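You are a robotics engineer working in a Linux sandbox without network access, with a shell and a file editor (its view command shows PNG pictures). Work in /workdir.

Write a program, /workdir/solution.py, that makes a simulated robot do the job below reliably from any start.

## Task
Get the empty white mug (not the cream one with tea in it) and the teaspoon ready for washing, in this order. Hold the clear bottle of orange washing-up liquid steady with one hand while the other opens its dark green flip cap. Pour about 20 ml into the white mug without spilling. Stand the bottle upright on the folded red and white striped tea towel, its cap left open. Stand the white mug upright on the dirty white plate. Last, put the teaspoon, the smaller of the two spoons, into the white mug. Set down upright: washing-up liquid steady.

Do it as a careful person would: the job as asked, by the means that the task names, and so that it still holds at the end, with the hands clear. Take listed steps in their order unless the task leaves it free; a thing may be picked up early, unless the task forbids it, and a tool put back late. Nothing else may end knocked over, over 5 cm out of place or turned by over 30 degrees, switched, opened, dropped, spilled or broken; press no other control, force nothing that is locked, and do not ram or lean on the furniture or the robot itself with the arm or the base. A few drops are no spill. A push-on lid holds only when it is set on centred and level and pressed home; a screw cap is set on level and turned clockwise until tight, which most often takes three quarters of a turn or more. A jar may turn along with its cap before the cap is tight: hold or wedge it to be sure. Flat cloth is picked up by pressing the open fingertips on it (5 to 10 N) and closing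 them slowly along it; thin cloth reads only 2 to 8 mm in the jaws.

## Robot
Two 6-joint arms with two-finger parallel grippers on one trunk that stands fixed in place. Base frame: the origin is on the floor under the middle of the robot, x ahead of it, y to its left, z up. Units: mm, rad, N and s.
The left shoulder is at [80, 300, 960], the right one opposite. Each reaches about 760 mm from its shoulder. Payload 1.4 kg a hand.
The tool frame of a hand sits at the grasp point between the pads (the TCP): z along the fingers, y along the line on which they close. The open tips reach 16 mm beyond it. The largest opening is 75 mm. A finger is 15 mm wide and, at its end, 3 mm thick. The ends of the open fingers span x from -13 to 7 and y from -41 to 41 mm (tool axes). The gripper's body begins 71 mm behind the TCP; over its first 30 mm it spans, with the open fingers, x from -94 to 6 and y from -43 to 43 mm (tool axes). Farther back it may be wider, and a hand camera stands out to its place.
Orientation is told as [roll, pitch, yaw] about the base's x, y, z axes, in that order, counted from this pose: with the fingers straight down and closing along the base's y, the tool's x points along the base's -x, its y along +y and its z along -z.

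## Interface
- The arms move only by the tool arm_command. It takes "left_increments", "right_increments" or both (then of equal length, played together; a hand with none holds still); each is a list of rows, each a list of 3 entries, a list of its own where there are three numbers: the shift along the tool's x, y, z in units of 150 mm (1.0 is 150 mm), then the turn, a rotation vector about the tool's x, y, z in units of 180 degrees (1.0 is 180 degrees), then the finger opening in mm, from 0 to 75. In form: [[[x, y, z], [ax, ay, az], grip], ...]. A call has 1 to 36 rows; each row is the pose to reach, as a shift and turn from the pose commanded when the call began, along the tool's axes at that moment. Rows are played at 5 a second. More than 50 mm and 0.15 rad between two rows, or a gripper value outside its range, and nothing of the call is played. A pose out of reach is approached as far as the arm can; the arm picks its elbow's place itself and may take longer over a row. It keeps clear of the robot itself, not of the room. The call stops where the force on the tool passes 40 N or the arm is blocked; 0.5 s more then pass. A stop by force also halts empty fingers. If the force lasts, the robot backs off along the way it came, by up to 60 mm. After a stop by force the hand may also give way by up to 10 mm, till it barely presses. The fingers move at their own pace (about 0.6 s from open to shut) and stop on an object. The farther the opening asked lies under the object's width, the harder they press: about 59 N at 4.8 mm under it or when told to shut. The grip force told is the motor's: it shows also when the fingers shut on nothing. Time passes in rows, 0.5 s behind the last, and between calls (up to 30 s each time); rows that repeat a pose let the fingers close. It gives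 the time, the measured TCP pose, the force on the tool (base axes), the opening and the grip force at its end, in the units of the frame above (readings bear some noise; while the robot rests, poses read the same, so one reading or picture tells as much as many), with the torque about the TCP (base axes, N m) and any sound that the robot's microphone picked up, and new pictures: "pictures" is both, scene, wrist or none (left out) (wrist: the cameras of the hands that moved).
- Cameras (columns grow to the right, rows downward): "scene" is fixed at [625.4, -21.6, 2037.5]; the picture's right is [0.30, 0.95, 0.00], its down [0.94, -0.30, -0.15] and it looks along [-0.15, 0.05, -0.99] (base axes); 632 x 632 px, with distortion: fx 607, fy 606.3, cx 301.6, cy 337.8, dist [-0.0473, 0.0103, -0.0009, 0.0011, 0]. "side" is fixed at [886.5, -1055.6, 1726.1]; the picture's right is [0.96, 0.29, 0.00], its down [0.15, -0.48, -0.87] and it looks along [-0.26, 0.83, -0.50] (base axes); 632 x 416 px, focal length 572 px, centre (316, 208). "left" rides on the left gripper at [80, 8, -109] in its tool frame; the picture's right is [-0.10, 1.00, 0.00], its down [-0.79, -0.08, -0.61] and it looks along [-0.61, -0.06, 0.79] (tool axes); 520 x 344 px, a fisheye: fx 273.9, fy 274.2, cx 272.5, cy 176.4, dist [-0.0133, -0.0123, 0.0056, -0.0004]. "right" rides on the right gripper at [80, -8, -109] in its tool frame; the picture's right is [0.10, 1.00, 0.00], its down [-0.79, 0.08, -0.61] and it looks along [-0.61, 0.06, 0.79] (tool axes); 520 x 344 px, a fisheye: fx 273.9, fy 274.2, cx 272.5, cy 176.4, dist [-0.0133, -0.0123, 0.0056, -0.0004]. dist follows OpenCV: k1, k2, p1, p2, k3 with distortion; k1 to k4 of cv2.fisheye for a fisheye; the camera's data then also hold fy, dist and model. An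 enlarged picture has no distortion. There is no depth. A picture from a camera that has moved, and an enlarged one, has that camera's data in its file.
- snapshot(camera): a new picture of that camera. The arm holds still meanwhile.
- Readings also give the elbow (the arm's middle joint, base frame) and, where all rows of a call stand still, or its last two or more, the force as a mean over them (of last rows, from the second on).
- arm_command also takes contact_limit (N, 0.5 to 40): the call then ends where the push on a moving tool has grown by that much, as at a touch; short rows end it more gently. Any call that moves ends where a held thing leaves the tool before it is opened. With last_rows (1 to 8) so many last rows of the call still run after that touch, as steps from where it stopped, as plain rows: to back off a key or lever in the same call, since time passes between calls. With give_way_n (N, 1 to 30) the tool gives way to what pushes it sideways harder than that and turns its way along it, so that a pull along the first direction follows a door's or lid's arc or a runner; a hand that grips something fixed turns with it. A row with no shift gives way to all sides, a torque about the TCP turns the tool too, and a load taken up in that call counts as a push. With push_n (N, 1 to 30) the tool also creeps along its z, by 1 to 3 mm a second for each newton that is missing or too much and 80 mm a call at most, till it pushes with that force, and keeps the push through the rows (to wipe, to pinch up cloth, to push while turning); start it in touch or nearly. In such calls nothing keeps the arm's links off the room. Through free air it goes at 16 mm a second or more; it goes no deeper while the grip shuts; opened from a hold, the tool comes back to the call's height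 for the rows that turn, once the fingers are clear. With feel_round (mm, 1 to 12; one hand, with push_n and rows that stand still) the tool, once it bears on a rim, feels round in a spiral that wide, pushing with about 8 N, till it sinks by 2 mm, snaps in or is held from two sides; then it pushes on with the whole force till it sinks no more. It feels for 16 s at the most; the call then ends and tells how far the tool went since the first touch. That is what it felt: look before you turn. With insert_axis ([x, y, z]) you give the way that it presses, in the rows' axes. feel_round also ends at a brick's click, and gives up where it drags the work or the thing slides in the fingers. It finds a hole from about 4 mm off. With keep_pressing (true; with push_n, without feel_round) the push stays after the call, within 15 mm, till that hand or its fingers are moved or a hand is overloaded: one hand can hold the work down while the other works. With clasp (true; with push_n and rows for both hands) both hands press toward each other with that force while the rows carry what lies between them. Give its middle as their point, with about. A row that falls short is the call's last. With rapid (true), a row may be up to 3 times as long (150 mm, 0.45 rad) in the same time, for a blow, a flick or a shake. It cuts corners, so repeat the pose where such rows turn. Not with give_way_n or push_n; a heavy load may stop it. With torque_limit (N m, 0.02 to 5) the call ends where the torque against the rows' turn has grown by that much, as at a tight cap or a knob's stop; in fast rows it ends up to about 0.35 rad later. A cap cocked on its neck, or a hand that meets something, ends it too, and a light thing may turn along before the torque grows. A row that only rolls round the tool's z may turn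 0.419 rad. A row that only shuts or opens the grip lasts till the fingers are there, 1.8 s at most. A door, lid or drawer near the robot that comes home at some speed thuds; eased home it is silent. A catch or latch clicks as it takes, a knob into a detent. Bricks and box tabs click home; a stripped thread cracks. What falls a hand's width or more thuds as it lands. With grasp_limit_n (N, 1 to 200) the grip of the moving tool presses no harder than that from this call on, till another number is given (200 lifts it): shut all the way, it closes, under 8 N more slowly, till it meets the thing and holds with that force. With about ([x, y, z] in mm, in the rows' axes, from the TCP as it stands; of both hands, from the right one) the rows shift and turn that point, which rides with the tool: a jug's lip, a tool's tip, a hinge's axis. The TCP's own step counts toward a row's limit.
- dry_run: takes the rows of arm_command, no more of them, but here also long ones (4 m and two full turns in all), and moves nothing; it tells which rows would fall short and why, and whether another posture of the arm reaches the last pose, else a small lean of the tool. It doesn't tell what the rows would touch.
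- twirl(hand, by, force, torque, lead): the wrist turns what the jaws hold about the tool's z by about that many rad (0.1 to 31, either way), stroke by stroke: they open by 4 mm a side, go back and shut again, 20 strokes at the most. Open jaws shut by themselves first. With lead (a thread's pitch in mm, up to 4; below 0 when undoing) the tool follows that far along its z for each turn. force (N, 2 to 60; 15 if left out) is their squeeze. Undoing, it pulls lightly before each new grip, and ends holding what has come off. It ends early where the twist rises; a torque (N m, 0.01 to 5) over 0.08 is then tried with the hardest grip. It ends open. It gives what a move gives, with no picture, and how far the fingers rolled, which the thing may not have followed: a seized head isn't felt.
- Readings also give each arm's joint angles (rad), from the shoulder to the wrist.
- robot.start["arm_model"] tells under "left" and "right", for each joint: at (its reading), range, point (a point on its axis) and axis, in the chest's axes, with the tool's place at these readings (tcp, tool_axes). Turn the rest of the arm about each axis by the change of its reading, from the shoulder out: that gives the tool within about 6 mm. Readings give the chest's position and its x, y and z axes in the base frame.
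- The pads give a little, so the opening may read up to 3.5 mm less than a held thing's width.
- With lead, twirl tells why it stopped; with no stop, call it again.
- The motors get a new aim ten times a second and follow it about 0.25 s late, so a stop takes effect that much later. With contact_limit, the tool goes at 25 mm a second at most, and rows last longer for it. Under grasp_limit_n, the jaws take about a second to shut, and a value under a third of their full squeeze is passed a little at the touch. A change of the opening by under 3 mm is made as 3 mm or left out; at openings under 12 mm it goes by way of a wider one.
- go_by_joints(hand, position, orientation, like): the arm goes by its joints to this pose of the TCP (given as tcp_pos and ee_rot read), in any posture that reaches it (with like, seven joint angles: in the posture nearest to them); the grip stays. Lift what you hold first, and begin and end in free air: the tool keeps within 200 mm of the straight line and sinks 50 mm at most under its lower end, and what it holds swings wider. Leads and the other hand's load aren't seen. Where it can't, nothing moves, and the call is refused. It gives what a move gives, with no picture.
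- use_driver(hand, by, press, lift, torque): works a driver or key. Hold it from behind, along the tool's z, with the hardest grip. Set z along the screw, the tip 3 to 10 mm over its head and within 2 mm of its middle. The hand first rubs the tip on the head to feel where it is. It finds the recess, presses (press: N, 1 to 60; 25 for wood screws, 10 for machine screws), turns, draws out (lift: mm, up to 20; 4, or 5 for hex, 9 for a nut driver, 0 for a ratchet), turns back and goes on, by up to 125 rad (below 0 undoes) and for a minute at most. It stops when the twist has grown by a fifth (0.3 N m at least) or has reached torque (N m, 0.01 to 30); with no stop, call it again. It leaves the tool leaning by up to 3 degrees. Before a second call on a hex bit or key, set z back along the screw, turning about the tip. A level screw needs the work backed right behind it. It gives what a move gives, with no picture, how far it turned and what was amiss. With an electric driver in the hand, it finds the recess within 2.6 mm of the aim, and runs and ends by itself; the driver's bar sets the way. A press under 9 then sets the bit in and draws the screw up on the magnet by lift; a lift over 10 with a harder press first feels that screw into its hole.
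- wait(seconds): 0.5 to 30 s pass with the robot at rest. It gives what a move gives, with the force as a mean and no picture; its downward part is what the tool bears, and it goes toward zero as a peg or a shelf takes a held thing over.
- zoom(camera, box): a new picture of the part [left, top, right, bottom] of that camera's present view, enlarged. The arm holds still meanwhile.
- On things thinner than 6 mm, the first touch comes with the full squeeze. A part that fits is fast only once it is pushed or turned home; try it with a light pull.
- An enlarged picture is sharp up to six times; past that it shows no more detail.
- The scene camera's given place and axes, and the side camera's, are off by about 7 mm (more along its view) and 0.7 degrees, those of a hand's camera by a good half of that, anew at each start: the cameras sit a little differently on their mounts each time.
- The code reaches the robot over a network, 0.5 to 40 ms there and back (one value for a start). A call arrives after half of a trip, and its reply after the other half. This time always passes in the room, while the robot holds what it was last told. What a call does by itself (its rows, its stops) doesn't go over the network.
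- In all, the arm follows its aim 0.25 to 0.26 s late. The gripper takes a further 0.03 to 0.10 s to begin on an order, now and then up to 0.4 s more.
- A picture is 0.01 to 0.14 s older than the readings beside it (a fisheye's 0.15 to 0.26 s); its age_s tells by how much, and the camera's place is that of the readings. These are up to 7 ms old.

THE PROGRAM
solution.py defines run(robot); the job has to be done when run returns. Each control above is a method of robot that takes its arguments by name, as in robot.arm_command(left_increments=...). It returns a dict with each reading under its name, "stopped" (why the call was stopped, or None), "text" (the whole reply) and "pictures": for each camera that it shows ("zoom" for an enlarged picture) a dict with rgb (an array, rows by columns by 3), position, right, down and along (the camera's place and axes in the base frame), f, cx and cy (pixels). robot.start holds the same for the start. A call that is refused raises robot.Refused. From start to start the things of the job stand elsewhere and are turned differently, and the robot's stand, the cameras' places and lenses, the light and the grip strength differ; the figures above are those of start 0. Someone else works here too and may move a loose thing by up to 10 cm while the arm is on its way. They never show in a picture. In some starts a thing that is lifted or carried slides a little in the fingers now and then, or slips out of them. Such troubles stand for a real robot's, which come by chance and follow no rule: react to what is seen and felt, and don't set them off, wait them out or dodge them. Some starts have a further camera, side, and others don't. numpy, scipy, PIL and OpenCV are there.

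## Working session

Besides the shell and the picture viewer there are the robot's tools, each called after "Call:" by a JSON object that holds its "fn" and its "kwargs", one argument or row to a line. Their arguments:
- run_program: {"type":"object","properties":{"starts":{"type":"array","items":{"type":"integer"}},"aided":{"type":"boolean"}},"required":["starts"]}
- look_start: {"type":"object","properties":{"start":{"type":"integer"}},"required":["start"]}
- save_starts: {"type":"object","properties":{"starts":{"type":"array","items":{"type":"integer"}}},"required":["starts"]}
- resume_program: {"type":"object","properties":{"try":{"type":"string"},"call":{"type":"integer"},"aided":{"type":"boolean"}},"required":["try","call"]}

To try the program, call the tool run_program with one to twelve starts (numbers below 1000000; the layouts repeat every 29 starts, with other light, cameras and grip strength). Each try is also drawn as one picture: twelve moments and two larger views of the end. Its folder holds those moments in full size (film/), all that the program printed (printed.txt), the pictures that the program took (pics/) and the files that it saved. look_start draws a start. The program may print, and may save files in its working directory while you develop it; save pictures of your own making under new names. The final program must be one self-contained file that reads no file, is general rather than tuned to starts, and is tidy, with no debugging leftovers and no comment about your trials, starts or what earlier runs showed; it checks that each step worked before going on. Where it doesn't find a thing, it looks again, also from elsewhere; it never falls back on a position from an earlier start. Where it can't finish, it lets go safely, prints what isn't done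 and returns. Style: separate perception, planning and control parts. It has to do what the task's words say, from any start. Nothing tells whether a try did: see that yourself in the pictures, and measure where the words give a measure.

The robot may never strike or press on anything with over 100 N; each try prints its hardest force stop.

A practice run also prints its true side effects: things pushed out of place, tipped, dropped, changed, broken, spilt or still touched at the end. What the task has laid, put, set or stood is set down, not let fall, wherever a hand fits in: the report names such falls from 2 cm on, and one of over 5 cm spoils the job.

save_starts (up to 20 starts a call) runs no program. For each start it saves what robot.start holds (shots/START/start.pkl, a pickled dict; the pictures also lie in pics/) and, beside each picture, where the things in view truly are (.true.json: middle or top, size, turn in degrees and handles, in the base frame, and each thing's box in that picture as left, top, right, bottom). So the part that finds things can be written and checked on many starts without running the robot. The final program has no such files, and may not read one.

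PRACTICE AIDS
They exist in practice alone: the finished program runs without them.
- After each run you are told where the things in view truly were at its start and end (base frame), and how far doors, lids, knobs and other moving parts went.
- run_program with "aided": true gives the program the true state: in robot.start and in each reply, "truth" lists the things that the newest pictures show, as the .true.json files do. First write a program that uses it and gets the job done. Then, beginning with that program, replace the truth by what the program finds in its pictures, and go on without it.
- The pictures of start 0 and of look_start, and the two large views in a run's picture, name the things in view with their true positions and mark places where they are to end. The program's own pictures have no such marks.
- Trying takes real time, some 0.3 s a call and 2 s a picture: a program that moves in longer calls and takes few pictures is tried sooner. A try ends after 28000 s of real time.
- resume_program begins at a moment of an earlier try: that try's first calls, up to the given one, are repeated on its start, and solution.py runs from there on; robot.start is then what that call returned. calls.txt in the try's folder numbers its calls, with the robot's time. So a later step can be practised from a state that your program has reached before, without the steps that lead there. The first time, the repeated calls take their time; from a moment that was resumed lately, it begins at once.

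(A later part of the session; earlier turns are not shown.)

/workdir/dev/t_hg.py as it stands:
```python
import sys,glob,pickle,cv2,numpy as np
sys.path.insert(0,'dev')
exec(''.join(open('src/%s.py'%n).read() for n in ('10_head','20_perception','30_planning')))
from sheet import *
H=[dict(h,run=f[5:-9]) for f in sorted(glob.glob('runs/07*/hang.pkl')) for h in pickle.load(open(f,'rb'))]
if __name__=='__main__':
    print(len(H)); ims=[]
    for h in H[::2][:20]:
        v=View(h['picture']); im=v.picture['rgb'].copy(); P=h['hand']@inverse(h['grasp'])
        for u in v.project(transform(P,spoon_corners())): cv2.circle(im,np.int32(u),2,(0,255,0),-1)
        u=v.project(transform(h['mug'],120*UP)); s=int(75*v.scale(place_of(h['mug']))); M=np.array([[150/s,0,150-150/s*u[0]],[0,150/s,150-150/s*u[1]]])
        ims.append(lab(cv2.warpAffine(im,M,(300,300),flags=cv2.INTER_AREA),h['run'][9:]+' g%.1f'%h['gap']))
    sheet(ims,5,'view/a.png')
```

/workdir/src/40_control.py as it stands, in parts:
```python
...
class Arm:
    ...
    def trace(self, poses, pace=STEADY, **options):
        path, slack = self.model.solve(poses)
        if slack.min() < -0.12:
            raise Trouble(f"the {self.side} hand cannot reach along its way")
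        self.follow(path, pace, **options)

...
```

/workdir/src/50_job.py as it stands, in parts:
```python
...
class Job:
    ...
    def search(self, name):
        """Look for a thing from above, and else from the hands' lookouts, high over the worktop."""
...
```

```bash
cd /workdir && cat dev/harness.py && ls runs | tail -40 && cat dev/t_lv.py dev/t_bb.py
```

```text
# ---- harness
import pickle,time,traceback
np.set_printoptions(precision=1,suppress=True,linewidth=200)
LOUD=0; LOG=[]; TRUTH={}
def truth_of(reply):
    for t in reply.get('truth') or []:
        k={'washing-up liquid bottle':'bottle','folded tea towel':'towel','side plate':'plate','teaspoon':'spoon','flip lid':'lid'}.get(t['name'],t['name'])
        if k=='mug' and ('tea' in str(t) or t.get('_skip')): continue
        if k=='mug':
            if any(u is not t and u['name']=='mug' and reply['truth'].index(u)<reply['truth'].index(t) for u in reply['truth']): continue
            if 'mug' in TRUTH and length(np.subtract(t['centre'],TRUTH['mug']['centre']))>250 and length(np.subtract(t['centre'],TRUTH['plate']['centre']))>120: continue
        TRUTH[k]=t
_call=Link.attempt
def call(self,control,**kw):
    t=self.readings['t']; r=_call(self,control,**kw); call.n+=1; call.t=self.readings['t']
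    if r is None: say('REFUSED',control,kw.get('hand'),np.array(kw.get('position',[])))
    else: truth_of(r)
    return r
call.n=0; call.t=0; Link.attempt=call
TR=open('trace.txt','w')
def traced(name):
    old=getattr(Arm,name)
    def send(self,moves,**o):
        aj=moves[-1] if name=='_send' else moves; aim=self.nominal.pose(aj); import sys; f=sys._getframe(1); names=[]
        while f and len(names)<8: names.append(f.f_code.co_name); f=f.f_back
        try: return old(self,moves,**o)
        finally:
            R=self.link.readings; p=self.nominal.pose(self.joints)
            print(call.n,'%.1f'%call.t,self.side[0],len(moves) if name=='_send' else 'H','<'.join(n for n in names if n not in('new','_play','_play_rows','_hop','follow','trace','lift_','sv','send')),'at',place_of(p),hd(p),'lag',place_of(aim-p),np.degrees(aj-self.joints),'q',np.degrees(self.joints).astype(int),'w %.1f'%self.weight,'b',np.degrees(self.bias),'F',np.array(R[self.side+'_force']),'gap',self.gap,R['stopped'] or '',T(self.held) if self.held else '',file=TR,flush=True)
    setattr(Arm,name,send)
traced('_send'); traced('_go_by_joints')
SAID=open('said.txt','w')
def say(*a):
    print('[%d %.0fs]'%(call.n,call.t),*a,file=SAID,flush=True)
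    if a[0] in ('TROUBLE','NOTSEEN','BEAT rows'): print('[%d]'%call.n,*a)
_fit=View.fit
def fit(self,outline,pose,*a,**k):
    s=_fit(self,outline,pose,*a,**k); fit.last=dict(picture=self.picture,camera=self.camera,outline=outline,pose=pose,args=a,found=s.pose,score=s.score,twist=s.twist); return s
View.fit=fit
_sight=Eyes.sight
def sight(self,arm,name,*a,**k):
    before=arm.pose
    try: return _sight(self,arm,name,*a,**k)
    finally:
        L=dict(fit.last,name=name,side=arm.side,call=call.n,hand=before,lid=self.scene.lid_angle); LOG.append(L); t=L['twist']
        if L['score']<.4 or learn.chi>12 or LOUD: say('sight',arm.side,name,'%.2f'%L['score'],t[:3],np.degrees(t[3:]),'sd',np.sqrt(L['args'][0].diagonal()[:3]),'chi %.0f'%learn.chi)
Eyes.sight=sight
def dump(): pickle.dump(LOG,open('log.pkl','wb'))
_learn=Calibration.learn
def learn(self,model,joints,s,*a,**k):
    S=self.doubt(model,joints,s.centre); learn.chi=s.twist@np.linalg.solve(np.eye(6)+s.information@S,s.information)@s.twist
    return _learn(self,model,joints,s,*a,**k)
learn.chi=-1; Calibration.learn=learn
def T(name):
    t=TRUTH.get(name,{}); return '%s@%s y%s t%s'%(name,np.array(t.get('centre',[])).astype(int),t.get('yaw'),t.get('tilt'))
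def desc(p): return '(%d,%d,%d,%d)'%(*place_of(p),np.degrees(yaw_of(p)))
def hd(p): return 'y%d p%d'%(np.degrees(np.arctan2(p[1,2],p[0,2])),np.degrees(np.arcsin(-p[2,2])))
def wrapm(cls,name,after):
    old=getattr(cls,name)
    def new(self,*a,**k):
        r=old(self,*a,**k); after(self,r,*a,**k); return r
    setattr(cls,name,new)
_T=Trouble.__init__
def ti(self,*a): _T(self,*a); say('TROUBLE',*a)
Trouble.__init__=ti
wrapm(Job,'grip',lambda j,r,arm,name,g:say('gripped',arm.side,name,'NECK'*bool(by_collar(g)),hd(arm.pose),'gap',arm.gap,'miss',place_of(inverse(j.scene.poses[name]@g)@arm.pose)))
wrapm(Job,'set_down',lambda j,r,arm,spot,*a:say('set',arm.held,desc(spot),'miss',place_of(arm.pose@inverse(arm.grasp))-place_of(spot)))
LASTN={}
def noted(e,r,name,s,arm):
    o=LASTN.get(name); LASTN[name]=s.pose
    if r and o is not None and length(place_of(o-s.pose))<4 and s.lid in (None,0): return
    if r and o is not None and length(place_of(o-s.pose))<4 and LASTN.get('lid')==s.lid: return
    if s.lid is not None: LASTN['lid']=s.lid
    say('note' if r else 'NOTSEEN',name,desc(s.pose),'%.2f'%s.score,'' if s.lid is None else 'lid %d'%np.degrees(s.lid),T(name).split('@')[1] if name in('bottle','mug','spoon') else '')
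wrapm(Eyes,'note',noted)
_mf=mug_floor
def mug_floor(view,mug):
    fl=_mf(view,mug); rim=transform(mug, ring(MUG_RADIUS - 1.6, MUG_HEIGHT)); t=np.percentile(warmth(view.colours(fl)),95) - np.median(warmth(view.colours(rim)))
    if abs(t-LASTN.get('tint',9))>.08: say('tint %.2f n%d'%(t,len(fl)))
    LASTN['tint']=t; return fl
def mm(e,r):
    if 'mouth' in LASTN: c=r-LASTN['mouth']; say('mouth change %.3f'%np.mean(abs(c-np.median(c,0)).max(-1)>.3))
    LASTN['mouth']=r
wrapm(Eyes,'mug_mouth',mm)
_cf=Eyes.confirm
def cf(self,name,balls):
    pic=self.picture; keep=[]
    self.picture=lambda c:(keep.append(pic(c)),keep[-1])[1]
    try: _cf(self,name,balls)
    finally:
        del self.picture; view,pose=View(keep[0]),self.scene.poses[name]; o=outline_of(name,view,pose); o=o[unhidden(view,transform(pose,o[:,0]),balls)]
        say('confirm',name,len(o),*(['%.2f/%.2f'%(view.agreement(o,pose,1.5),self.overview.agreement(o,pose,1.5))] if len(o) else []))
Eyes.confirm=cf
_lift=Job.lift
def lift(self,arm):
    was=arm.lifted; _lift(self,arm)
    if not was: say('lifted',arm.held,'w %.1f'%arm.weight,'z',(arm.pose@inverse(arm.grasp))[2,3].round(),'gap',arm.gap)
Job.lift=lift
_wp=Eyes.watch_pouring
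def wp(self,arm):
    b=arm.pose@inverse(arm.grasp)
    try: _wp(self,arm)
    finally: L=dict(fit.last,name='pour',call=call.n,pose=b); LOG.append(L); say('watch %.2f'%L['score'],transform(L['found']-b,COLLAR_TOP*UP),np.degrees(L['twist'][3:]))
Eyes.watch_pouring=wp
wrapm(Arm,'fingers',lambda a,r,o,*x,**k:o==0 and __import__('sys')._getframe(2).f_code.co_name=='pinch_lid' and say('pinch',a.gap))
wrapm(Eyes,'look_at_lid',lambda e,r:say('lid %d'%np.degrees(e.scene.lid_angle)))
_sv=Job.survey
def sv(self,*a,**k):
    r=_sv(self,*a,**k)
    if not hasattr(self,'dumped') and 'plate' in TRUTH:
        self.dumped=1; sc=self.scene; pickle.dump((dict(sc.poses),sc.clutter,sc.bare,np.r_[place_of(sc.poses['plate'])[:2]-TRUTH['plate']['centre'][:2],0]),open('scene.pkl','wb'))
    return r
Job.survey=sv
def run(robot):
    truth_of(robot.start); t0=time.process_time()
    try: j=Job(robot); j.run()
    except SystemExit: pass
    finally: dump(); say('cpu %.0f'%(time.process_time()-t0))
064_start71
064_start74
064_start78
064_start79
064_start81
065_start142
065_start29
065_start33
065_start68
065_start70
065_start74
066_start291
066_start292
066_start293
066_start296
066_start297
066_start298
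066_start299
066_start304
066_start305
066_start307
066_start308
066_start309
067_start291
068_start291
069_start291
069_start292
069_start297
069_start299
069_start69
069_start81
070_start291
070_start292
070_start297
070_start304
070_start308
070_start69
070_start74
070_start81
071_start291
# last look into the mug before the spoon, per run
exec(open('dev/t_s6.py').read().split("ims=[]")[0])
import json
ims=[]
for run in sorted(glob.glob('runs/%s_*'%sys.argv[1])):
    run=run[5:]; got=[]
    for f in sorted(glob.glob(f'runs/{run}/pics/*_zoom.json')):
        if json.load(open(f))['position'][2]<1800: continue
        v=View(pic(f[5:-5])); G=standing(*centre_of(v,970))
        if v.agreement(rim_outline(),G,8.)<.04: continue
        got.append((f,v,G))
    good=[]
    for f,v,G in got[-6:]:
        s=v.fit(rim_outline(),G,spread(5,3))
        if s.score>.5: good.append((f,v,s))
    for f,v,s in (good[-4:-3] or good[:1])+good[-1:]:
        u=v.project(transform(s.pose,80*UP)); h=int(62*v.scale(place_of(s.pose))); M=np.array([[125/h,0,125-125/h*u[0]],[0,125/h,125-125/h*u[1]]])
        ims.append(lab(cv2.warpAffine(v.picture['rgb'],M,(250,250),flags=cv2.INTER_AREA),run[9:]+' '+f[-13:-10]))
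sheet(ims,6,'view/a.png')
exec(open('dev/t_s6.py').read().split("ims=[]")[0])
import json
for pre in sys.argv[1:]:
  out=[]
  for run in sorted(glob.glob('runs/%s_*'%pre)):
    run=run[5:]; got=[]
    for f in sorted(glob.glob(f'runs/{run}/pics/*_zoom.json'))[-14:]:
        if json.load(open(f))['position'][2]<1800: continue
        v=View(pic(f[5:-5])); G=standing(*centre_of(v,970))
        if v.agreement(rim_outline(),G,8.)>.04: got.append((f,v,G))
    good=[(f,v,s) for f,v,G in got[-6:] for s in [v.fit(rim_outline(),G,spread(5,3))] if s.score>.5]
    if len(good)<3: continue
    a,b=(good[-4:-3] or good[:1])[0],good[-1]
    if length(place_of(a[2].pose-b[2].pose))>15: continue
    out.append('%s:%d'%(run[9:],bowl_beside(b[1],a[1],b[2].pose,np.zeros((0,4)))))
  print(pre,' '.join(out),flush=True)
```

```bash
cd /workdir && cat src/50*
```

```text
# ======================================================================================
# The job
# ======================================================================================

ROUNDS = 12
WEIGHT = {"bottle": 2.9, "mug": 2.6, "spoon": 0.0}
HELD_WIDTH = {"bottle": (26, 52), "mug": (1.0, 12), "spoon": (1.0, 13)}
# How far a thing creeps on ahead of the hand as the soft wrist gives way over it.
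CREEP = {"bottle": 1.0, "mug": 10.0, "spoon": 0.0}
SQUEEZE = {"bottle": 200, "mug": 200, "spoon": 14}
LID_WIDTH = (24, 30.2)
LID_AJAR, LID_OPEN, LID_OPEN_TO_POUR = rad(40), rad(70), rad(105)
DOSE, FLOW = 20.0, 8.5
READY_TILT, POURING_TILT = rad(72), rad(108)
# Joint angles at which a hand's camera looks down on its half of the worktop from high up.
LOOKOUTS = np.array([[-0.2, -0.1, 1.0, 1.4, 1.0, 1.6], [0.2, -0.1, 1.1, 1.4, 2.3, -1.5]])


class Job:
    def __init__(self, robot):
        self.link = Link(robot)
        self.arms = self.link.arms
        self.eyes = Eyes(self.link, self.arms)
        self.scene = self.eyes.scene
        self.planner = Planner(self.scene, self.arms)
        self.pours, self.spoon_let_go = 0, False

    def run(self):
        for arm in self.arms:
            with suppress(Trouble):
                arm.glide(shift(-30, 0, 125) @ arm.pose, BRISK)
                arm.follow(np.linspace(arm.joints, PARKED, 30), BRISK)
        for _ in range(ROUNDS):
            try:
                self.clear_hands()
                self.survey()
                if self.undone():
                    self.calibrate()
                for _ in range(8):
                    if not self.undone():
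                        return
                    self.undone()[0][1]()
            except Trouble as trouble:
                print(f"Looking again, as {trouble}.")
                self.planner.unrest += 0.15
        self.give_up()

    def give_up(self):
        try:
            self.clear_hands()
        except Trouble as trouble:
            print(f"The hands could not be cleared, as {trouble}.")
        print("Not done:", "; ".join(step for step, _ in self.undone()))

    def undone(self):
        scene = self.scene
        poured = self.pours > 1 or self.pours == 1 and scene.liquid_in_mug is not False
        steps = [("open the cap", scene.lid_angle > (LID_OPEN if poured else LID_OPEN_TO_POUR), self.open_cap),
                 ("pour into the mug", poured, self.pour),
                 ("stand the bottle on the towel", self.stands("bottle", "towel", 62),
                  lambda: self.stand("bottle", "towel")),
                 ("stand the mug on the plate", self.stands("mug", "plate", 22), lambda: self.stand("mug", "plate")),
                 ("put the teaspoon into the mug", scene.spoon_in_mug, self.put_spoon_in)]
        return [(step, action) for step, done, action in steps if not done]

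    def stands(self, name, support, tolerance):
        return ({name, support} <= set(self.scene.poses) and self.holder(name) is None
                and self.scene.distance(name, support) < tolerance)

    def holder(self, name):
        return next((arm for arm in self.arms if arm.held == name), None)

    # --- The steps

    def open_cap(self):
        planner = self.planner
        holder, (station, yaw) = self.hold("bottle", planner.opening, then=planner.pour)
        if not np.allclose(station, self.scene.poses["bottle"]):
            self.set_down(holder, station)
        for _ in range(2):
            self.flip_lid(planner.other(holder), yaw)
            self.eyes.look_at_lid()
            if self.scene.lid_angle > LID_OPEN_TO_POUR:
                return
        raise Trouble("the cap has not opened")

    def flip_lid(self, arm, yaw):
        """Pinch the lid and lift it off its seat, and then sweep it over with one finger."""
        def move(name):
            return lid_moves(self.scene.poses["bottle"], yaw)[LID_MOVES.index(name)]
        arm.fingers(LID_OPENING)
        self.look_at(arm, "bottle", move("poised"))
        self.go(arm, move("poised"))
        self.eyes.sight(arm, "cap")
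        arm.settle(move("poised"))
        if self.scene.lid_angle < LID_AJAR:
            arm.glide(move("pinch"), GENTLE)
            self.eyes.sight(arm, "cap")
            self.pinch_lid(arm, move("pinch"))
            bottle = self.scene.poses["bottle"]
            arc = hinged(np.linspace(0, LID_LIFT - self.scene.lid_angle / 2, 12))
            with suppress(Stopped):
                arm.trace(bottle @ arc @ inverse(bottle) @ arm.pose, GENTLE, free=False)
            arm.fingers(LID_OPENING)
        arm.glide(move("behind"), GENTLE)
        arm.glide(move("swept"), GENTLE, free=False)
        arm.glide(move("withdrawn"))
        self.scene.lid_angle = LID_OPEN
        self.go(arm, PARKED)

    @staticmethod
    def pinch_lid(arm, hand):
        """Shut the fingers on the lid. Too low they meet the wider collar, and too high nothing."""
        for _ in range(5):
            arm.settle(hand, 1.2)
            arm.fingers(0)
            if LID_WIDTH[0] < arm.gap < LID_WIDTH[1]:
                return
            hand = shift(z=2 if arm.gap > LID_WIDTH[0] else -3) @ hand
            arm.fingers(LID_OPENING)
        raise Trouble("the fingers missed the lid")

    def pour(self):
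        arm, spot = self.hold("bottle", self.planner.pour, then=self.planner.standing_on("bottle", "towel"))
        beside = inverse(self.scene.poses["mug"]) @ spot

        def hands(tilts):
            return pouring(self.scene.poses["mug"] @ beside, np.asarray(tilts)) @ arm.grasp
        self.carry(arm, pouring(spot, np.zeros(1))[0])
        self.eyes.confirm("mug", self.robot_balls())
        try:
            arm.trace(hands(np.linspace(0, rad(58), 20)))
            self.eyes.watch_pouring(arm)
            arm.settle(hands([READY_TILT])[0], 4)
            ramp = np.linspace(READY_TILT, POURING_TILT, 4)
            tilts = [*ramp[1:], *[POURING_TILT] * (round(5 * DOSE / FLOW) - 3), *ramp[-2:0:-1]]
            self.pours, self.scene.liquid_in_mug = self.pours + 1, None
            with suppress(Stopped):
                arm.beat(hands([*tilts, *np.linspace(READY_TILT, 0, 16)]))
        finally:
            tilt = np.arccos(min((arm.pose @ inverse(arm.grasp))[2, 2], 1.0))
            arm.trace(hands(np.linspace(min(tilt, READY_TILT), 0, 25)))
        self.eyes.look_for_liquid(self.robot_balls())

    def stand(self, name, support):
        arm, spot = self.hold(name, self.planner.standing_on(name, support))
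        self.set_down(arm, spot, support)
        self.let_go(arm)
        self.survey()

    def put_spoon_in(self):
        arm, way = self.hold("spoon", self.planner.insert)
        try:
            inside = self.aim_spoon(arm, way)
            arm.glide(inside, GENTLE, free=False)
            arm.release(OPENING["spoon"])
        finally:
            self.spoon_let_go = arm.slipped or not arm.held
        arm.glide(poised("spoon in mug", inside))
        self.go(arm, PARKED)
        self.survey()

    def aim_spoon(self, arm, way):
        """Bring the spoon's bowl over the mug, however it hangs, and give the hand's pose that has it inside."""
        for _ in range(3):
            over, inside = spoon_in_mug(self.scene.poses["mug"], *way)
            self.carry(arm, over)
            arm.settle(over @ arm.grasp)
            self.eyes.confirm("mug", self.robot_balls())
            grasp = self.eyes.swung_grasp(arm, self.robot_balls(loads=False))
            if grasp is None:
                return inside @ arm.grasp
            choice = self.planner.insert(arm, grasp)
            if not choice:
                break
            arm.grasp, way = grasp, choice.plan
        raise Trouble("the spoon hangs askew in the fingers")

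    # --- Handling things

    def hold(self, name, task, then=None):
        """Get a hold that serves a task, by way of new grasps where need be. Gives the arm and the task's plan."""
        for _ in range(4):
            arm, grasp, spot = self.planner.next_hold(name, task, then)
            if not arm.held:
                self.grip(arm, name, grasp)
            if spot is not None:
                self.set_down(arm, spot)
                self.let_go(arm)
                self.survey()
            elif choice := task(arm, arm.grasp):
                return arm, choice.plan
        raise Trouble(f"the {name} has been taken too often")

    def grip(self, arm, name, grasp):
        def hand():
            return self.scene.poses[name] @ grasp
        arm.fingers(self.planner.finger_opening(arm, name, grasp))
        self.look_at(arm, name, hand())
        self.go(arm, poised(name, hand()))
        part = "cap" if by_collar(grasp) else name
        self.eyes.sight(arm, part)
        arm.settle(poised(name, hand()))
        if name == "spoon":
            grasp = self.reach_for_spoon(arm, grasp)
        else:
            arm.glide(hand(), GENTLE)
            if name == "bottle":
                self.eyes.sight(arm, part)
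            arm.settle(hand())
        arm.fingers(0, SQUEEZE[name])
        if not HELD_WIDTH[name][0] < arm.gap < HELD_WIDTH[name][1]:
            raise Trouble(f"the fingers missed the {name}")
        arm.take(name, grasp)

    def reach_for_spoon(self, arm, grasp):
        """Bring the fingertips down on what is under the spoon, and give the grasp that comes of it.
        They press on the bare worktop, but only touch the plate, which would tip."""
        spoon = self.scene.poses["spoon"]
        if self.scene.ground(hull_of("spoon", spoon)).any():
            arm.touch_down(spoon @ grasp, 11, below=5)
            arm.bear_down(1)
            return inverse(spoon) @ arm.pose
        arm.touch_down(spoon @ grasp, 6, yielding=6)
        arm.fingers(14)
        arm.bear_down(10)
        return grasp

    def lift(self, arm):
        if not arm.lifted:
            arm.lifted = True
            arm.weight_centre = transform(inverse(arm.grasp), 55 * UP)
            raised = shift(z=LIFT) @ self.scene.poses[arm.held] @ arm.grasp
            arm.glide(raised, GENTLE, weight=WEIGHT[arm.held])
            arm.settle(raised, 5)

    def carry(self, arm, goal):
        self.lift(arm)
        start = arm.pose @ inverse(arm.grasp)
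        if arm.held == "spoon" and min(start[2, 2], goal[2, 2]) < 0.9:
            self.go(arm, goal @ arm.grasp)
        else:
            arm.follow(self.planner.carrying_way(arm, start, goal), BRISK if arm.laden else STEADY)
        self.scene.poses[arm.held] = goal

    def set_down(self, arm, spot, support=None):
        ahead = (spot @ arm.grasp)[:2, 2]
        spot = shift(*-CREEP[arm.held] * ahead) @ spot
        self.carry(arm, shift(z=LIFT) @ spot)
        if support:
            self.eyes.confirm(support, self.robot_balls())
        arm.settle(shift(z=LIFT) @ spot @ arm.grasp, 5)
        arm.touch_down(spot @ arm.grasp, 14)
        arm.bear_down(1)
        arm.lifted = False
        self.scene.poses[arm.held] = self.scene.supported(arm.held, arm.pose @ inverse(arm.grasp))

    def let_go(self, arm):
        arm.release(OPENING[arm.held])
        self.withdraw(arm)

    def withdraw(self, arm):
        arm.follow(self.planner.retreat(arm), GENTLE)
        self.go(arm, PARKED)

    def clear_hands(self):
        """Put down what is held and park both arms, an empty one first."""
        for arm in sorted(self.arms, key=lambda arm: arm.held is not None):
            if arm.held:
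                if arm.lifted and not arm.slipped:
                    self.set_down(arm, self.planner.rest(arm))
                elif arm.lifted and arm.gap > 20:
                    arm.touch_down(shift(z=-50) @ arm.pose, 50)
                    arm.bear_down(1)
                self.let_go(arm)
            elif length(arm.joints - PARKED) > 0.2:
                arm.fingers(arm.opening or 40 + 35 * (arm.gap > 15))
                self.withdraw(arm)

    # --- Moving and looking

    def go(self, arm, goal):
        """Move through free air to joint angles or to a hand pose."""
        arm.follow(self.planner.free_way(arm, goal if goal.ndim == 1 else arm.model.solve(goal)[0]), BRISK)

    def robot_balls(self, loads=True):
        return np.vstack([arm_balls(arm.model, arm.joints, arm.gap, arm.load if loads else None) for arm in self.arms])

    def survey(self):
        """Find the things, with both arms parked, and see what is in the mug."""
        self.eyes.renew_overview()
        for name in ("plate", "towel", "bottle", "mug"):
            self.search(name)
        if self.spoon_let_go:
            self.eyes.look_for_spoon_in_mug(self.robot_balls())
            self.spoon_let_go = False
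        if self.scene.spoon_in_mug:
            self.scene.poses["spoon"] = spoon_in_mug(self.scene.poses["mug"], *np.zeros(4))[1]
        else:
            self.eyes.look_for_liquid(self.robot_balls())
            self.eyes.remember_mug()
            self.search("spoon")
        self.eyes.map_worktop(self.robot_balls())

    def search(self, name):
        """Look for a thing from above, and else from the hands' lookouts, high over the worktop."""
        if self.eyes.find(name):
            return
        for arm, lookout in product(self.arms, LOOKOUTS):
            arm.follow(np.linspace(arm.joints, lookout, 30), BRISK)
            found = self.eyes.find(name, arm)
            arm.follow(np.linspace(arm.joints, PARKED, 30), BRISK)
            if found:
                self.eyes.find(name)
                return
        raise Trouble(f"the {name} is not to be seen")

    def look_at(self, arm, name, then):
        viewpoint = self.planner.viewpoint(arm, name, then)
        if not viewpoint:
            raise Trouble(f"the {arm.side} hand finds no place to look at the {name} from")
        self.go(arm, viewpoint.plan)
        self.eyes.sight(arm, name)

    def calibrate(self):
        """Bring each arm into agreement with the scene camera, by a look at the plate or the mug."""
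        self.eyes.forget_calibration()
        poses = self.scene.poses
        for arm in self.arms:
            nearest = min(("plate", "mug"), key=lambda name: length(place_of(poses[name]) - arm.model.origin))
            if self.planner.viewpoint(arm, nearest, arm.pose):
                self.look_at(arm, nearest, arm.pose)
                self.go(arm, PARKED)


def run(robot):
    Job(robot).run()
```

```bash
cd /workdir && export PYTHONPATH=$PYTHONPATH:.:dev && for r in 061_start51 051_start77 061_start53 048_start3 051_start61; do echo == $r; python3 - <<E
import re
L=open('runs/$r/trace.txt').read().splitlines()
for i,l in enumerate(L):
    m=re.search(r'lag \[[^\]]*\] \[([^\]]*)\]',l)
    if m and max(abs(float(x)) for x in m.group(1).split())>25:
        for k in L[max(0,i-2):i+3]: print(k[:230])
        break
E
grep -c REFUSED runs/$r/said.txt; done; python3 dev/t_lv.py 051
```

```text
== 061_start51
150 211.4 l H carry<set_down<stand<<lambda> at [ 647.8   60.6 1089.5] y-12 p0 lag [ 3.4 -0.  46.3] [-0.2 -0.7 -2.2 -4.8 -0.3  0.1] q [ 25  30  87 -28 102  -3] w 3.1 b [-0.   0.3  0.6 -1.2  0.3 -0.2] F [-10.4   5.2  -6.6] gap 45.5 
151 212.4 l H carry<set_down<stand<<lambda> at [ 696.3   39.2 1093.9] y-17 p-1 lag [ 1.5  1.5 48.6] [-0.2 -0.9 -2.1 -4.7 -0.3  0.1] q [ 24  41  67 -20  96  -3] w 3.1 b [-0.   0.3  0.6 -1.2  0.3 -0.2] F [-14.6   5.3  -5.8] gap 45.5
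152 212.4 l H carry<set_down<stand<<lambda> at [ 696.3   39.2 1093.9] y-17 p-1 lag [ 46.6 -17.8  54.4] [ -1.6  18.1 -37.6  11.5  -5.9   0.1] q [ 24  41  67 -20  96  -3] w 3.1 b [-0.   0.3  0.6 -1.2  0.3 -0.2] F [-14.6   5.3  -5.8]
153 213.3 l 2 carry<set_down<stand<<lambda> at [ 745.1   17.7 1099. ] y-21 p-1 lag [-2.3  3.7 49.3] [-0.3 -2.3  0.8 -6.4 -0.4  0.1] q [22 62 28 -2 91 -3] w 3.1 b [-0.   0.3  0.6 -1.2  0.3 -0.2] F [-15.9   6.6  -6.7] gap 45.5  bott
155 214.2 l H glide<settle<set_down at [ 744.9   17.2 1091.1] y-21 p0 lag [-7.2  5.4 77.4] [-0.2 -3.1 -1.9 -5.3  0.   0.4] q [22 61 32 -4 90 -2] w 3.2 b [ 0.   0.2  1.4 -1.4  0.2  0.2] F [12.6 -5.7 -1.8] gap 45.5  bottle@[] yNone 
1
== 051_start77
147 197.6 l H carry<set_down<stand<<lambda> at [ 684.3  109.5 1060.6] y-13 p3 lag [ 4.3 -4.1 40.8] [ 0.1 -0.6 -1.8 -4.4 -0.6 -0.1] q [ 18  34  82 -23  94   0] w 2.8 b [-0.   0.5  0.4 -0.7 -0.1 -0.1] F [-10.7   3.4  -5.3] gap 45.5 
148 198.5 l H carry<set_down<stand<<lambda> at [ 718.4   70.8 1063.7] y-18 p3 lag [ 3.  -4.  42.1] [ 0.2 -0.6 -2.  -4.3 -0.2 -0.1] q [ 19  45  63 -15  90   0] w 2.8 b [-0.   0.5  0.4 -0.7 -0.1 -0.1] F [-15.    5.7  -5.7] gap 45.5 
149 198.5 l H carry<set_down<stand<<lambda> at [ 718.4   70.8 1063.7] y-18 p3 lag [ 34.  -41.9  46. ] [  1.3  17.8 -36.7  11.9  -4.1  -0.1] q [ 19  45  63 -15  90   0] w 2.8 b [-0.   0.5  0.4 -0.7 -0.1 -0.1] F [-15.    5.7  -5.7] 
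150 199.4 l 2 carry<set_down<stand<<lambda> at [ 753.    30.8 1058.3] y-23 p4 lag [-0.6 -2.  51.4] [ 0.  -2.  -0.2 -5.8 -0.7 -0.1] q [20 65 26  1 87  0] w 2.8 b [-0.   0.5  0.4 -0.7 -0.1 -0.1] F [-9.2  3.5 -5.9] gap 45.5  bottle@[
152 200.2 l H glide<settle<set_down at [ 755.2   35.2 1076.6] y-23 p0 lag [-1.9  4.3 50.3] [-0.3 -2.6  0.5 -5.2 -0.2  0.3] q [20 63 28 -1 86  0] w 3.1 b [-0.2  0.5  1.4 -1.4 -0.2  0.2] F [12.3 -4.6 -0.5] gap 45.5  bottle@[] yNone 
1
== 061_start53
98 134.2 l H carry<set_down<stand<<lambda> at [ 630.5   30.7 1095.2] y-29 p-1 lag [ 2.8 -1.  42.1] [ 0.1 -0.6 -2.  -4.3  0.5 -0.1] q [ 24  28  89 -28  84  -5] w 2.9 b [-0.2  0.3  0.5 -0.5 -0.2 -0.2] F [-8.3  4.1 -5.7] gap 45.6  bo
99 135.1 l H carry<set_down<stand<<lambda> at [ 675.3    2.5 1099.4] y-28 p-1 lag [ 0.7 -2.  42.9] [ 0.3 -0.6 -2.  -4.5  0.5 -0.2] q [ 25  40  68 -20  86  -5] w 2.9 b [-0.2  0.3  0.5 -0.5 -0.2 -0.2] F [-11.3   5.3  -6.6] gap 45.6 
100 135.1 l H carry<set_down<stand<<lambda> at [ 675.3    2.5 1099.4] y-28 p-1 lag [ 42.1 -30.5  47.4] [  1.3  17.7 -35.5  10.6   2.4  -0.2] q [ 25  40  68 -20  86  -5] w 2.9 b [-0.2  0.3  0.5 -0.5 -0.2 -0.2] F [-11.3   5.3  -6.6]
101 136.0 l 2 carry<set_down<stand<<lambda> at [ 719.1  -28.8 1102.3] y-27 p-1 lag [-1.7  0.8 44.5] [ 0.2 -1.  -1.5 -4.6  0.6 -0.2] q [26 59 34 -5 88 -5] w 2.9 b [-0.2  0.3  0.5 -0.5 -0.2 -0.2] F [-15.9   9.2  -6.9] gap 45.6  bott
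103 136.9 l H glide<settle<set_down at [ 719.7  -28.5 1101.5] y-27 p-1 lag [-1.5 -0.8 39.3] [ 0.1 -1.  -0.4 -5.5  0.   0.2] q [26 59 35 -6 89 -4] w 2.8 b [-0.2  0.7  0.9 -1.  -0.1  0.1] F [ 4.3 -2.3 -0.1] gap 45.6  bottle@[] yNone
1
== 048_start3
98 127.8 l H carry<set_down<stand<<lambda> at [ 672.   116.2 1079.3] y-16 p1 lag [ 5.   0.8 39.5] [-0.2 -0.5 -1.8 -4.4 -0.2 -0.1] q [ 17  30  86 -24  90   0] w 2.8 b [ 0.2  0.   0.4 -0.3  0.5 -0.3] F [-4.6  1.6 -2.2] gap 45.3  bot
99 128.8 l H carry<set_down<stand<<lambda> at [ 722.8  115.6 1080.4] y-15 p1 lag [ 3.6  0.8 42.3] [-0.1 -0.6 -2.  -4.4 -0.  -0.1] q [ 15  42  66 -17  90   0] w 2.8 b [ 0.2  0.   0.4 -0.3  0.5 -0.3] F [-10.5   2.9  -3.8] gap 45.3  
100 128.8 l H carry<set_down<stand<<lambda> at [ 722.8  115.6 1080.4] y-15 p1 lag [51.8  0.5 45.8] [ -1.2  17.4 -35.3  10.7  -0.2  -0.1] q [ 15  42  66 -17  90   0] w 2.8 b [ 0.2  0.   0.4 -0.3  0.5 -0.3] F [-10.5   2.9  -3.8] gap
101 129.7 l 2 carry<set_down<stand<<lambda> at [ 775.   113.5 1070. ] y-14 p3 lag [-0.4  2.7 56.2] [-0.2 -2.  -0.9 -5.6  0.  -0.1] q [14 61 32  0 90  0] w 2.8 b [ 0.2  0.   0.4 -0.3  0.5 -0.3] F [ 3.  -1.4 -1.2] gap 45.3  bottle@[
103 130.5 l H glide<touch_down<set_down at [ 775.2  114.  1064.6] y-14 p2 lag [-4.3  2.4 72.1] [-0.1 -3.3 -0.7 -5.9  0.1  0.2] q [14 60 37 -5 90  0] w 3.1 b [ 0.2  0.2  1.2 -1.2  0.5  0.1] F [ 9.9 -2.5 -2.2] gap 45.3  bottle@[ 768
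== 051_start61
96 130.1 l H carry<set_down<stand<<lambda> at [ 668.6  139.6 1095.3] y-11 p0 lag [ 3.8  0.8 46. ] [-0.3 -0.7 -2.  -5.1 -0.5 -0. ] q [ 15  27  87 -24  94   0] w 3.1 b [ 0.1 -0.1  0.4 -0.3  0.4 -0.2] F [-9.6  1.9 -6. ] gap 45.5  bot
97 131.0 l H carry<set_down<stand<<lambda> at [ 721.1  133.3 1094.7] y-12 p0 lag [ 2.2  0.9 48.3] [-0.3 -0.8 -2.3 -4.5 -0.6  0. ] q [ 14  40  68 -17  92   0] w 3.1 b [ 0.1 -0.1  0.4 -0.3  0.4 -0.2] F [-14.    2.9  -6.8] gap 45.5  
98 131.0 l H carry<set_down<stand<<lambda> at [ 721.1  133.3 1094.7] y-12 p0 lag [51.6 -5.  49.7] [ -1.3  17.5 -35.2   9.8  -2.8   0. ] q [ 14  40  68 -17  92   0] w 3.1 b [ 0.1 -0.1  0.4 -0.3  0.4 -0.2] F [-14.    2.9  -6.8] gap 
99 132.0 l 2 carry<set_down<stand<<lambda> at [ 774.5  126.7 1085.2] y-13 p1 lag [-1.8  1.6 59.2] [-0.1 -2.  -0.8 -6.4 -0.2  0. ] q [13 59 33 -1 89  0] w 3.1 b [ 0.1 -0.1  0.4 -0.3  0.4 -0.2] F [-11.1   2.   -6.5] gap 45.5  bottle
101 132.8 l H glide<settle<set_down at [ 774.6  121.2 1084.6] y-14 p0 lag [-2.2 -4.7 52.9] [ 0.3 -1.5 -0.6 -6.7 -0.3  0.1] q [13 59 35 -4 89  1] w 3.4 b [ 0.2  0.3  1.4 -1.4  0.4  0.2] F [-2.   1.2 -2.3] gap 45.5  bottle@[] yNone 
1grep: runs/048_start3/said.txt: No such file or directory
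```

View /workdir/view/a.png

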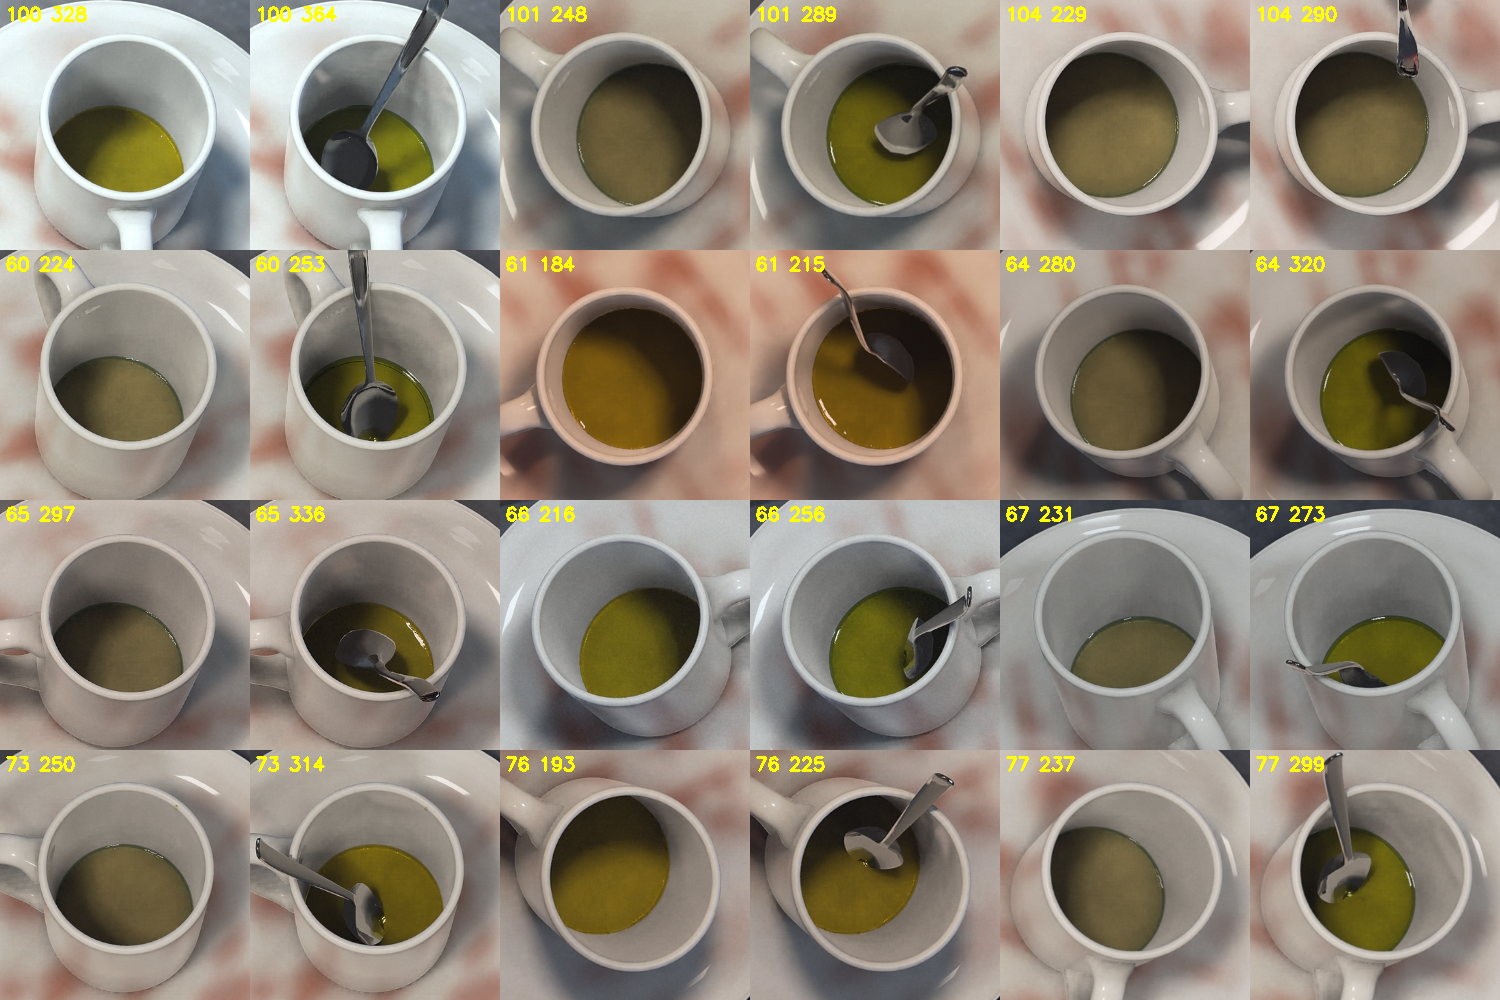

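```bash
cd /workdir && grep -n "def swung_grasp" -B2 -A32 src/20*; grep -n "def measure_hanging_spoon" -A40 src/20*; grep -n "def bowl_beside" -A25 src/20*; grep -n "def remember_mug" -A40 src/20*; cat dev/t_hh.py dev/hp.py
```

```text
781-        self.mug_before = self.mug_view(mug), mug
782-
783:    def swung_grasp(self, arm, robot_balls):
784-        """The grasp as it is now, if the spoon over the mug is seen to have swung between the fingertips.
785-        Nearly shut fingers hold it by its faces."""
786-        earlier, mug = self.mug_before
787-        spoon, tips = arm.pose @ inverse(arm.grasp), arm.pose @ TIP_CORNER
788-        guesses = tips @ turn("y", rad(np.arange(-72, 73, 6))) @ inverse(tips) @ spoon
789-        rolls = rad([-90, 90] if arm.gap < 4 else [0])
790-        seen = measure_hanging_spoon(self.mug_view(mug).since(earlier), guesses, rolls, robot_balls)
791-        miss = transform(seen.pose - spoon, spoon_bowl().mean(0))
792-        return inverse(seen.pose) @ arm.pose if seen.score > 0.42 and length(miss[:2]) > 12 else None
793-
794-    def look_for_spoon_in_mug(self, robot_balls):
795-        """Note whether something has come into the mug's mouth, other than a spoon that leans on it from outside."""
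796-        (earlier, mug_earlier), mug = self.mug_before, self.scene.poses["mug"]
797-        view = self.mug_view(mug)
798-        change = mouth_of(view, mug) - mouth_of(earlier, mug_earlier)
799-        in_mouth = np.mean(abs(change - np.median(change, 0)).max(-1) > 0.3) > 0.015
800-        self.scene.spoon_in_mug = in_mouth and not bowl_beside(view, earlier, mug, robot_balls)
801-
802-    def confirm(self, name, robot_balls):
803-        """Make sure that what the robot does not hide of a thing is still where it was in the overview."""
804-        view, pose = View(self.picture("scene")), self.scene.poses[name]
805-        outline = outline_of(name, view, pose)
806-        outline = outline[unhidden(view, transform(pose, outline[:, 0]), robot_balls)]
807-        if len(outline) > 24 and view.agreement(outline, pose, 1.5) < 0.5 * self.overview.agreement(outline, pose, 1.5):
808-            raise Trouble(f"the {name} has been moved")
809-
810-    def watch_pouring(self, arm):
811-        """Look from above at the mug and at the tilted bottle's cap beside it."""
812-        bottle = arm.pose @ inverse(arm.grasp)
813-        spout, mouth = transform(bottle, COLLAR_TOP * UP), transform(self.scene.poses["mug"], MUG_HEIGHT * UP)
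814-        view = self.close_up((spout + mouth) / 2)
815-        mug = view.fit(rim_outline(), self.scene.poses["mug"], spread(4))
518:def measure_hanging_spoon(view, guesses, rolls, balls):
519-    """The guess, shifted a little, at which the spoon's bowl is seen best beside the balls that hide it."""
520-    sightings = []
521-    for guess, roll in product(guesses, rolls):
522-        outline = silhouette(view, guess, transform(rolled(roll), spoon_bowl()), 40)
523-        seen = view.fit(outline, guess, spread(4))
524-        shown = unhidden(view, transform(seen.pose, outline[:, 0]), balls, 4)
525-        sightings.append(replace(seen, score=seen.score * (shown.mean() > 0.7)))
526-    return max(sightings, key=lambda sighting: sighting.score)
527-
528-
529-def bowl_beside(view, earlier, mug, balls):
530-    """Whether something dark and as wide as the spoon's bowl has come beside a mug since an earlier picture."""
531-    points = grid_points(PLATE_WELL)
532-    around = (length(GRID - place_of(mug)[:2]) < 120) & view.shows(points) & earlier.shows(points)
533-    hidden = covered(view, transform(mug, ring(MUG_RADIUS, MUG_HEIGHT))) | shadow_of(view, balls)
534-    darker = np.uint8((brightness(view.colours(points) - earlier.colours(points)) < -0.4) & around & (hidden == 0))
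535-    return cv2.erode(cv2.morphologyEx(darker, cv2.MORPH_CLOSE, disc(4)), disc(8)).any()
536-
537-
538-def mouth_of(view, mug):
539-    """The colours at points all over the mug's mouth."""
540-    points = np.vstack([ring(radius, MUG_HEIGHT, 3 * radius) for radius in range(2, 34, 2)])
541-    return look_up(blur(view.colour, 2), view.project(place_of(mug) + points))
542-
543-
544-def mug_floor(view, mug):
545-    """Points of the mug's floor that the camera sees through its mouth."""
546-    points = transform(mug, np.vstack([ring(radius, MUG_FLOOR + 4) for radius in (8, 16, 22, 28, 33)]))
547-    in_mouth = along_sight(view, points, place_of(mug)[2] + MUG_HEIGHT)
548-    return points[length(in_mouth - place_of(mug)[:2]) < MUG_BORE - 4]
549-
550-
551-def outline_of(part, view, pose, lid_angle=0.0):
552-    """What a thing, or the bottle's cap, is known by where it is expected."""
553-    outline = {"bottle": lambda: bottle_side_outline(view, pose, lid_angle),
554-               "cap": lambda: np.vstack([cap_side_outline(view, pose, lid_angle), strokes(ring(15.7, 192.7), 30)]),
555-               "towel": lambda: strokes(towel_corners(), 96), "spoon": lambda: strokes(spoon_corners(), 130),
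556-               "mug": rim_outline, "plate": plate_outline}[part]()
557-    return outline[view.shows(transform(pose, outline[:, 0]))]
558-
529:def bowl_beside(view, earlier, mug, balls):
530-    """Whether something dark and as wide as the spoon's bowl has come beside a mug since an earlier picture."""
531-    points = grid_points(PLATE_WELL)
532-    around = (length(GRID - place_of(mug)[:2]) < 120) & view.shows(points) & earlier.shows(points)
533-    hidden = covered(view, transform(mug, ring(MUG_RADIUS, MUG_HEIGHT))) | shadow_of(view, balls)
534-    darker = np.uint8((brightness(view.colours(points) - earlier.colours(points)) < -0.4) & around & (hidden == 0))
535-    return cv2.erode(cv2.morphologyEx(darker, cv2.MORPH_CLOSE, disc(4)), disc(8)).any()
536-
537-
538-def mouth_of(view, mug):
539-    """The colours at points all over the mug's mouth."""
540-    points = np.vstack([ring(radius, MUG_HEIGHT, 3 * radius) for radius in range(2, 34, 2)])
541-    return look_up(blur(view.colour, 2), view.project(place_of(mug) + points))
542-
543-
544-def mug_floor(view, mug):
545-    """Points of the mug's floor that the camera sees through its mouth."""
546-    points = transform(mug, np.vstack([ring(radius, MUG_FLOOR + 4) for radius in (8, 16, 22, 28, 33)]))
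547-    in_mouth = along_sight(view, points, place_of(mug)[2] + MUG_HEIGHT)
548-    return points[length(in_mouth - place_of(mug)[:2]) < MUG_BORE - 4]
549-
550-
551-def outline_of(part, view, pose, lid_angle=0.0):
552-    """What a thing, or the bottle's cap, is known by where it is expected."""
553-    outline = {"bottle": lambda: bottle_side_outline(view, pose, lid_angle),
554-               "cap": lambda: np.vstack([cap_side_outline(view, pose, lid_angle), strokes(ring(15.7, 192.7), 30)]),
778:    def remember_mug(self):
779-        """Keep a picture of the mug without the spoon, to compare later ones with."""
780-        mug = self.scene.poses["mug"]
781-        self.mug_before = self.mug_view(mug), mug
782-
783-    def swung_grasp(self, arm, robot_balls):
784-        """The grasp as it is now, if the spoon over the mug is seen to have swung between the fingertips.
785-        Nearly shut fingers hold it by its faces."""
786-        earlier, mug = self.mug_before
787-        spoon, tips = arm.pose @ inverse(arm.grasp), arm.pose @ TIP_CORNER
788-        guesses = tips @ turn("y", rad(np.arange(-72, 73, 6))) @ inverse(tips) @ spoon
789-        rolls = rad([-90, 90] if arm.gap < 4 else [0])
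790-        seen = measure_hanging_spoon(self.mug_view(mug).since(earlier), guesses, rolls, robot_balls)
791-        miss = transform(seen.pose - spoon, spoon_bowl().mean(0))
792-        return inverse(seen.pose) @ arm.pose if seen.score > 0.42 and length(miss[:2]) > 12 else None
793-
794-    def look_for_spoon_in_mug(self, robot_balls):
795-        """Note whether something has come into the mug's mouth, other than a spoon that leans on it from outside."""
796-        (earlier, mug_earlier), mug = self.mug_before, self.scene.poses["mug"]
797-        view = self.mug_view(mug)
798-        change = mouth_of(view, mug) - mouth_of(earlier, mug_earlier)
799-        in_mouth = np.mean(abs(change - np.median(change, 0)).max(-1) > 0.3) > 0.015
800-        self.scene.spoon_in_mug = in_mouth and not bowl_beside(view, earlier, mug, robot_balls)
801-
802-    def confirm(self, name, robot_balls):
803-        """Make sure that what the robot does not hide of a thing is still where it was in the overview."""
804-        view, pose = View(self.picture("scene")), self.scene.poses[name]
805-        outline = outline_of(name, view, pose)
806-        outline = outline[unhidden(view, transform(pose, outline[:, 0]), robot_balls)]
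807-        if len(outline) > 24 and view.agreement(outline, pose, 1.5) < 0.5 * self.overview.agreement(outline, pose, 1.5):
808-            raise Trouble(f"the {name} has been moved")
809-
810-    def watch_pouring(self, arm):
811-        """Look from above at the mug and at the tilted bottle's cap beside it."""
812-        bottle = arm.pose @ inverse(arm.grasp)
813-        spout, mouth = transform(bottle, COLLAR_TOP * UP), transform(self.scene.poses["mug"], MUG_HEIGHT * UP)
814-        view = self.close_up((spout + mouth) / 2)
815-        mug = view.fit(rim_outline(), self.scene.poses["mug"], spread(4))
816-        if mug.score < 0.25:
817-            raise Trouble("the mug is not where it was")
818-        self.scene.poses["mug"] = mug.pose
import sys; A=sys.argv[1:]; __name__='x'
exec(open('dev/t_hg.py').read())
import time
def swung(hand,grasp,angles):
    side=np.sign(inverse(grasp)[0,0])
    return hand@TIP_CORNER@turn('y',-side*angles)@inverse(TIP_CORNER)@inverse(grasp)
ims=[]; t0=time.time()
for n,h in enumerate(H):
    v=View(h['picture']); c=v.since(View(h['before'])); P0=h['hand']@inverse(h['grasp']); t=h['truth']
    an=rad(np.arange(-12,73,6)); G=swung(h['hand'],h['grasp'],an)
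    if h['gap']<4: G=np.concatenate([G@shift(z=6)@turn('x',r)@shift(z=-6) for r in (np.pi/2,-np.pi/2)])
    s=measure_hanging_spoon(c,G,h['balls']); tip=transform(s.pose,[60,0,10]); exp=transform(P0,[60,0,10])
    if t and 'handles' in t:
        d=np.subtract(t['centre'],t['handles'][0]); d=d/length(d); true=t['centre']+60*d+np.r_[h['off'],0]
    else: true=exp*np.nan
    print(n,h['run'],'gap %.1f score %.2f'%(h['gap'],s.score),'seen-exp %d true-exp %.0f seen-true %.0f'%(length((tip-exp)[:2]),length((true-exp)[:2]),length((tip-true)[:2])),'swing %d'%np.degrees(np.arccos(np.clip(s.pose[:3,0]@P0[:3,0],-1,1))))
    im=v.picture['rgb'].copy()
    for u in v.project(transform(P0,spoon_bowl())): cv2.circle(im,np.int32(u),2,(0,255,0),-1)
    for u in v.project(transform(s.pose,silhouette(v,s.pose,spoon_bowl(),40)[:,0])): cv2.circle(im,np.int32(u),2,(255,0,0),-1)
    u=v.project(transform(h['mug'],120*UP)); k=int(100*v.scale(place_of(h['mug']))); M=np.array([[150/k,0,150-150/k*u[0]],[0,150/k,150-150/k*u[1]]])
    ims.append(lab(cv2.warpAffine(im,M,(300,300),flags=cv2.INTER_AREA),'%d %.2f'%(n,s.score)))
print(time.time()-t0)
sheet([ims[int(i)] for i in A] if A else ims[-10:],5,'view/a.png')

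# ---- practice: resumed with the spoon pivoted in the fingers
def run(robot):
    R0=dict(robot.start); R0.update(robot.wait(seconds=0.5)); pics={}
    for c in ('scene','left','right'): r=robot.snapshot(camera=c); pics[c]=r['pictures'][c]; truth_of(r)
    robot.start.update(R0); robot.start['pictures']=pics
    j=Job(robot); arm=j.arms[1]; arm.opening=0.0; arm.regain(); H=[]; R=np.random.default_rng(1); P=j.planner
    grasp=shift(-56)@pointing(np.pi,rad(88))@inverse(TIP_CORNER); arm.take('spoon',grasp); arm.lifted=True
    start=arm.joints; j.arms[0].opening=32.0
    j.go(arm,PARKED); j.eyes.renew_overview()
    for n in ('plate','towel','bottle','mug'): j.search(n)
    mug=j.scene.poses['mug']; before=j.eyes.close_up(transform(mug,70*UP),130); off=place_of(j.scene.poses['plate'])[:2]-TRUTH['plate']['centre'][:2]
    for a in j.arms: a.model.offset=np.r_[off,0]
    j.scene.poses['spoon']=standing(500,-400)
    for k in range(10):
        leanings=[(0,0)]+list(product(rad(np.arange(0,360,45)),rad([10,20])))
        ways=np.array([(*l,s,1.0) for l,s in product(leanings,rad(np.arange(0,360,15)))])
        o,i=np.moveaxis(spoon_in_mug(mug,*ways.T)@arm.grasp,1,0)
        m=P.rate(arm,np.stack([o,i],1),OPENING['spoon'],'spoon')-3*ways[:,1]**2; way=ways[np.argmax(m+R.uniform(0,2,len(m)))]
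        over,inside=spoon_in_mug(mug,*way); j.go(arm,over@arm.grasp); arm.settle(over@arm.grasp)
        TRUTH.pop('spoon',None); v=j.eyes.close_up(transform(mug,70*UP),130); t=TRUTH.get('spoon')
        H.append(dict(picture=v.picture,before=before.picture,hand=arm.pose,grasp=arm.grasp,gap=arm.gap,truth=t,mug=mug,off=off,balls=arm_balls(arm.model,arm.joints,arm.gap),way=way,S=14))
        pickle.dump(H,open('hang.pkl','wb'))
        d=np.subtract(t['centre'],t['handles'][0]); print(np.degrees(way[:3]),'%d'%np.degrees(np.arccos(np.clip(d@(arm.pose@inverse(arm.grasp))[:3,0]/length(d),-1,1))),arm.gap)
```

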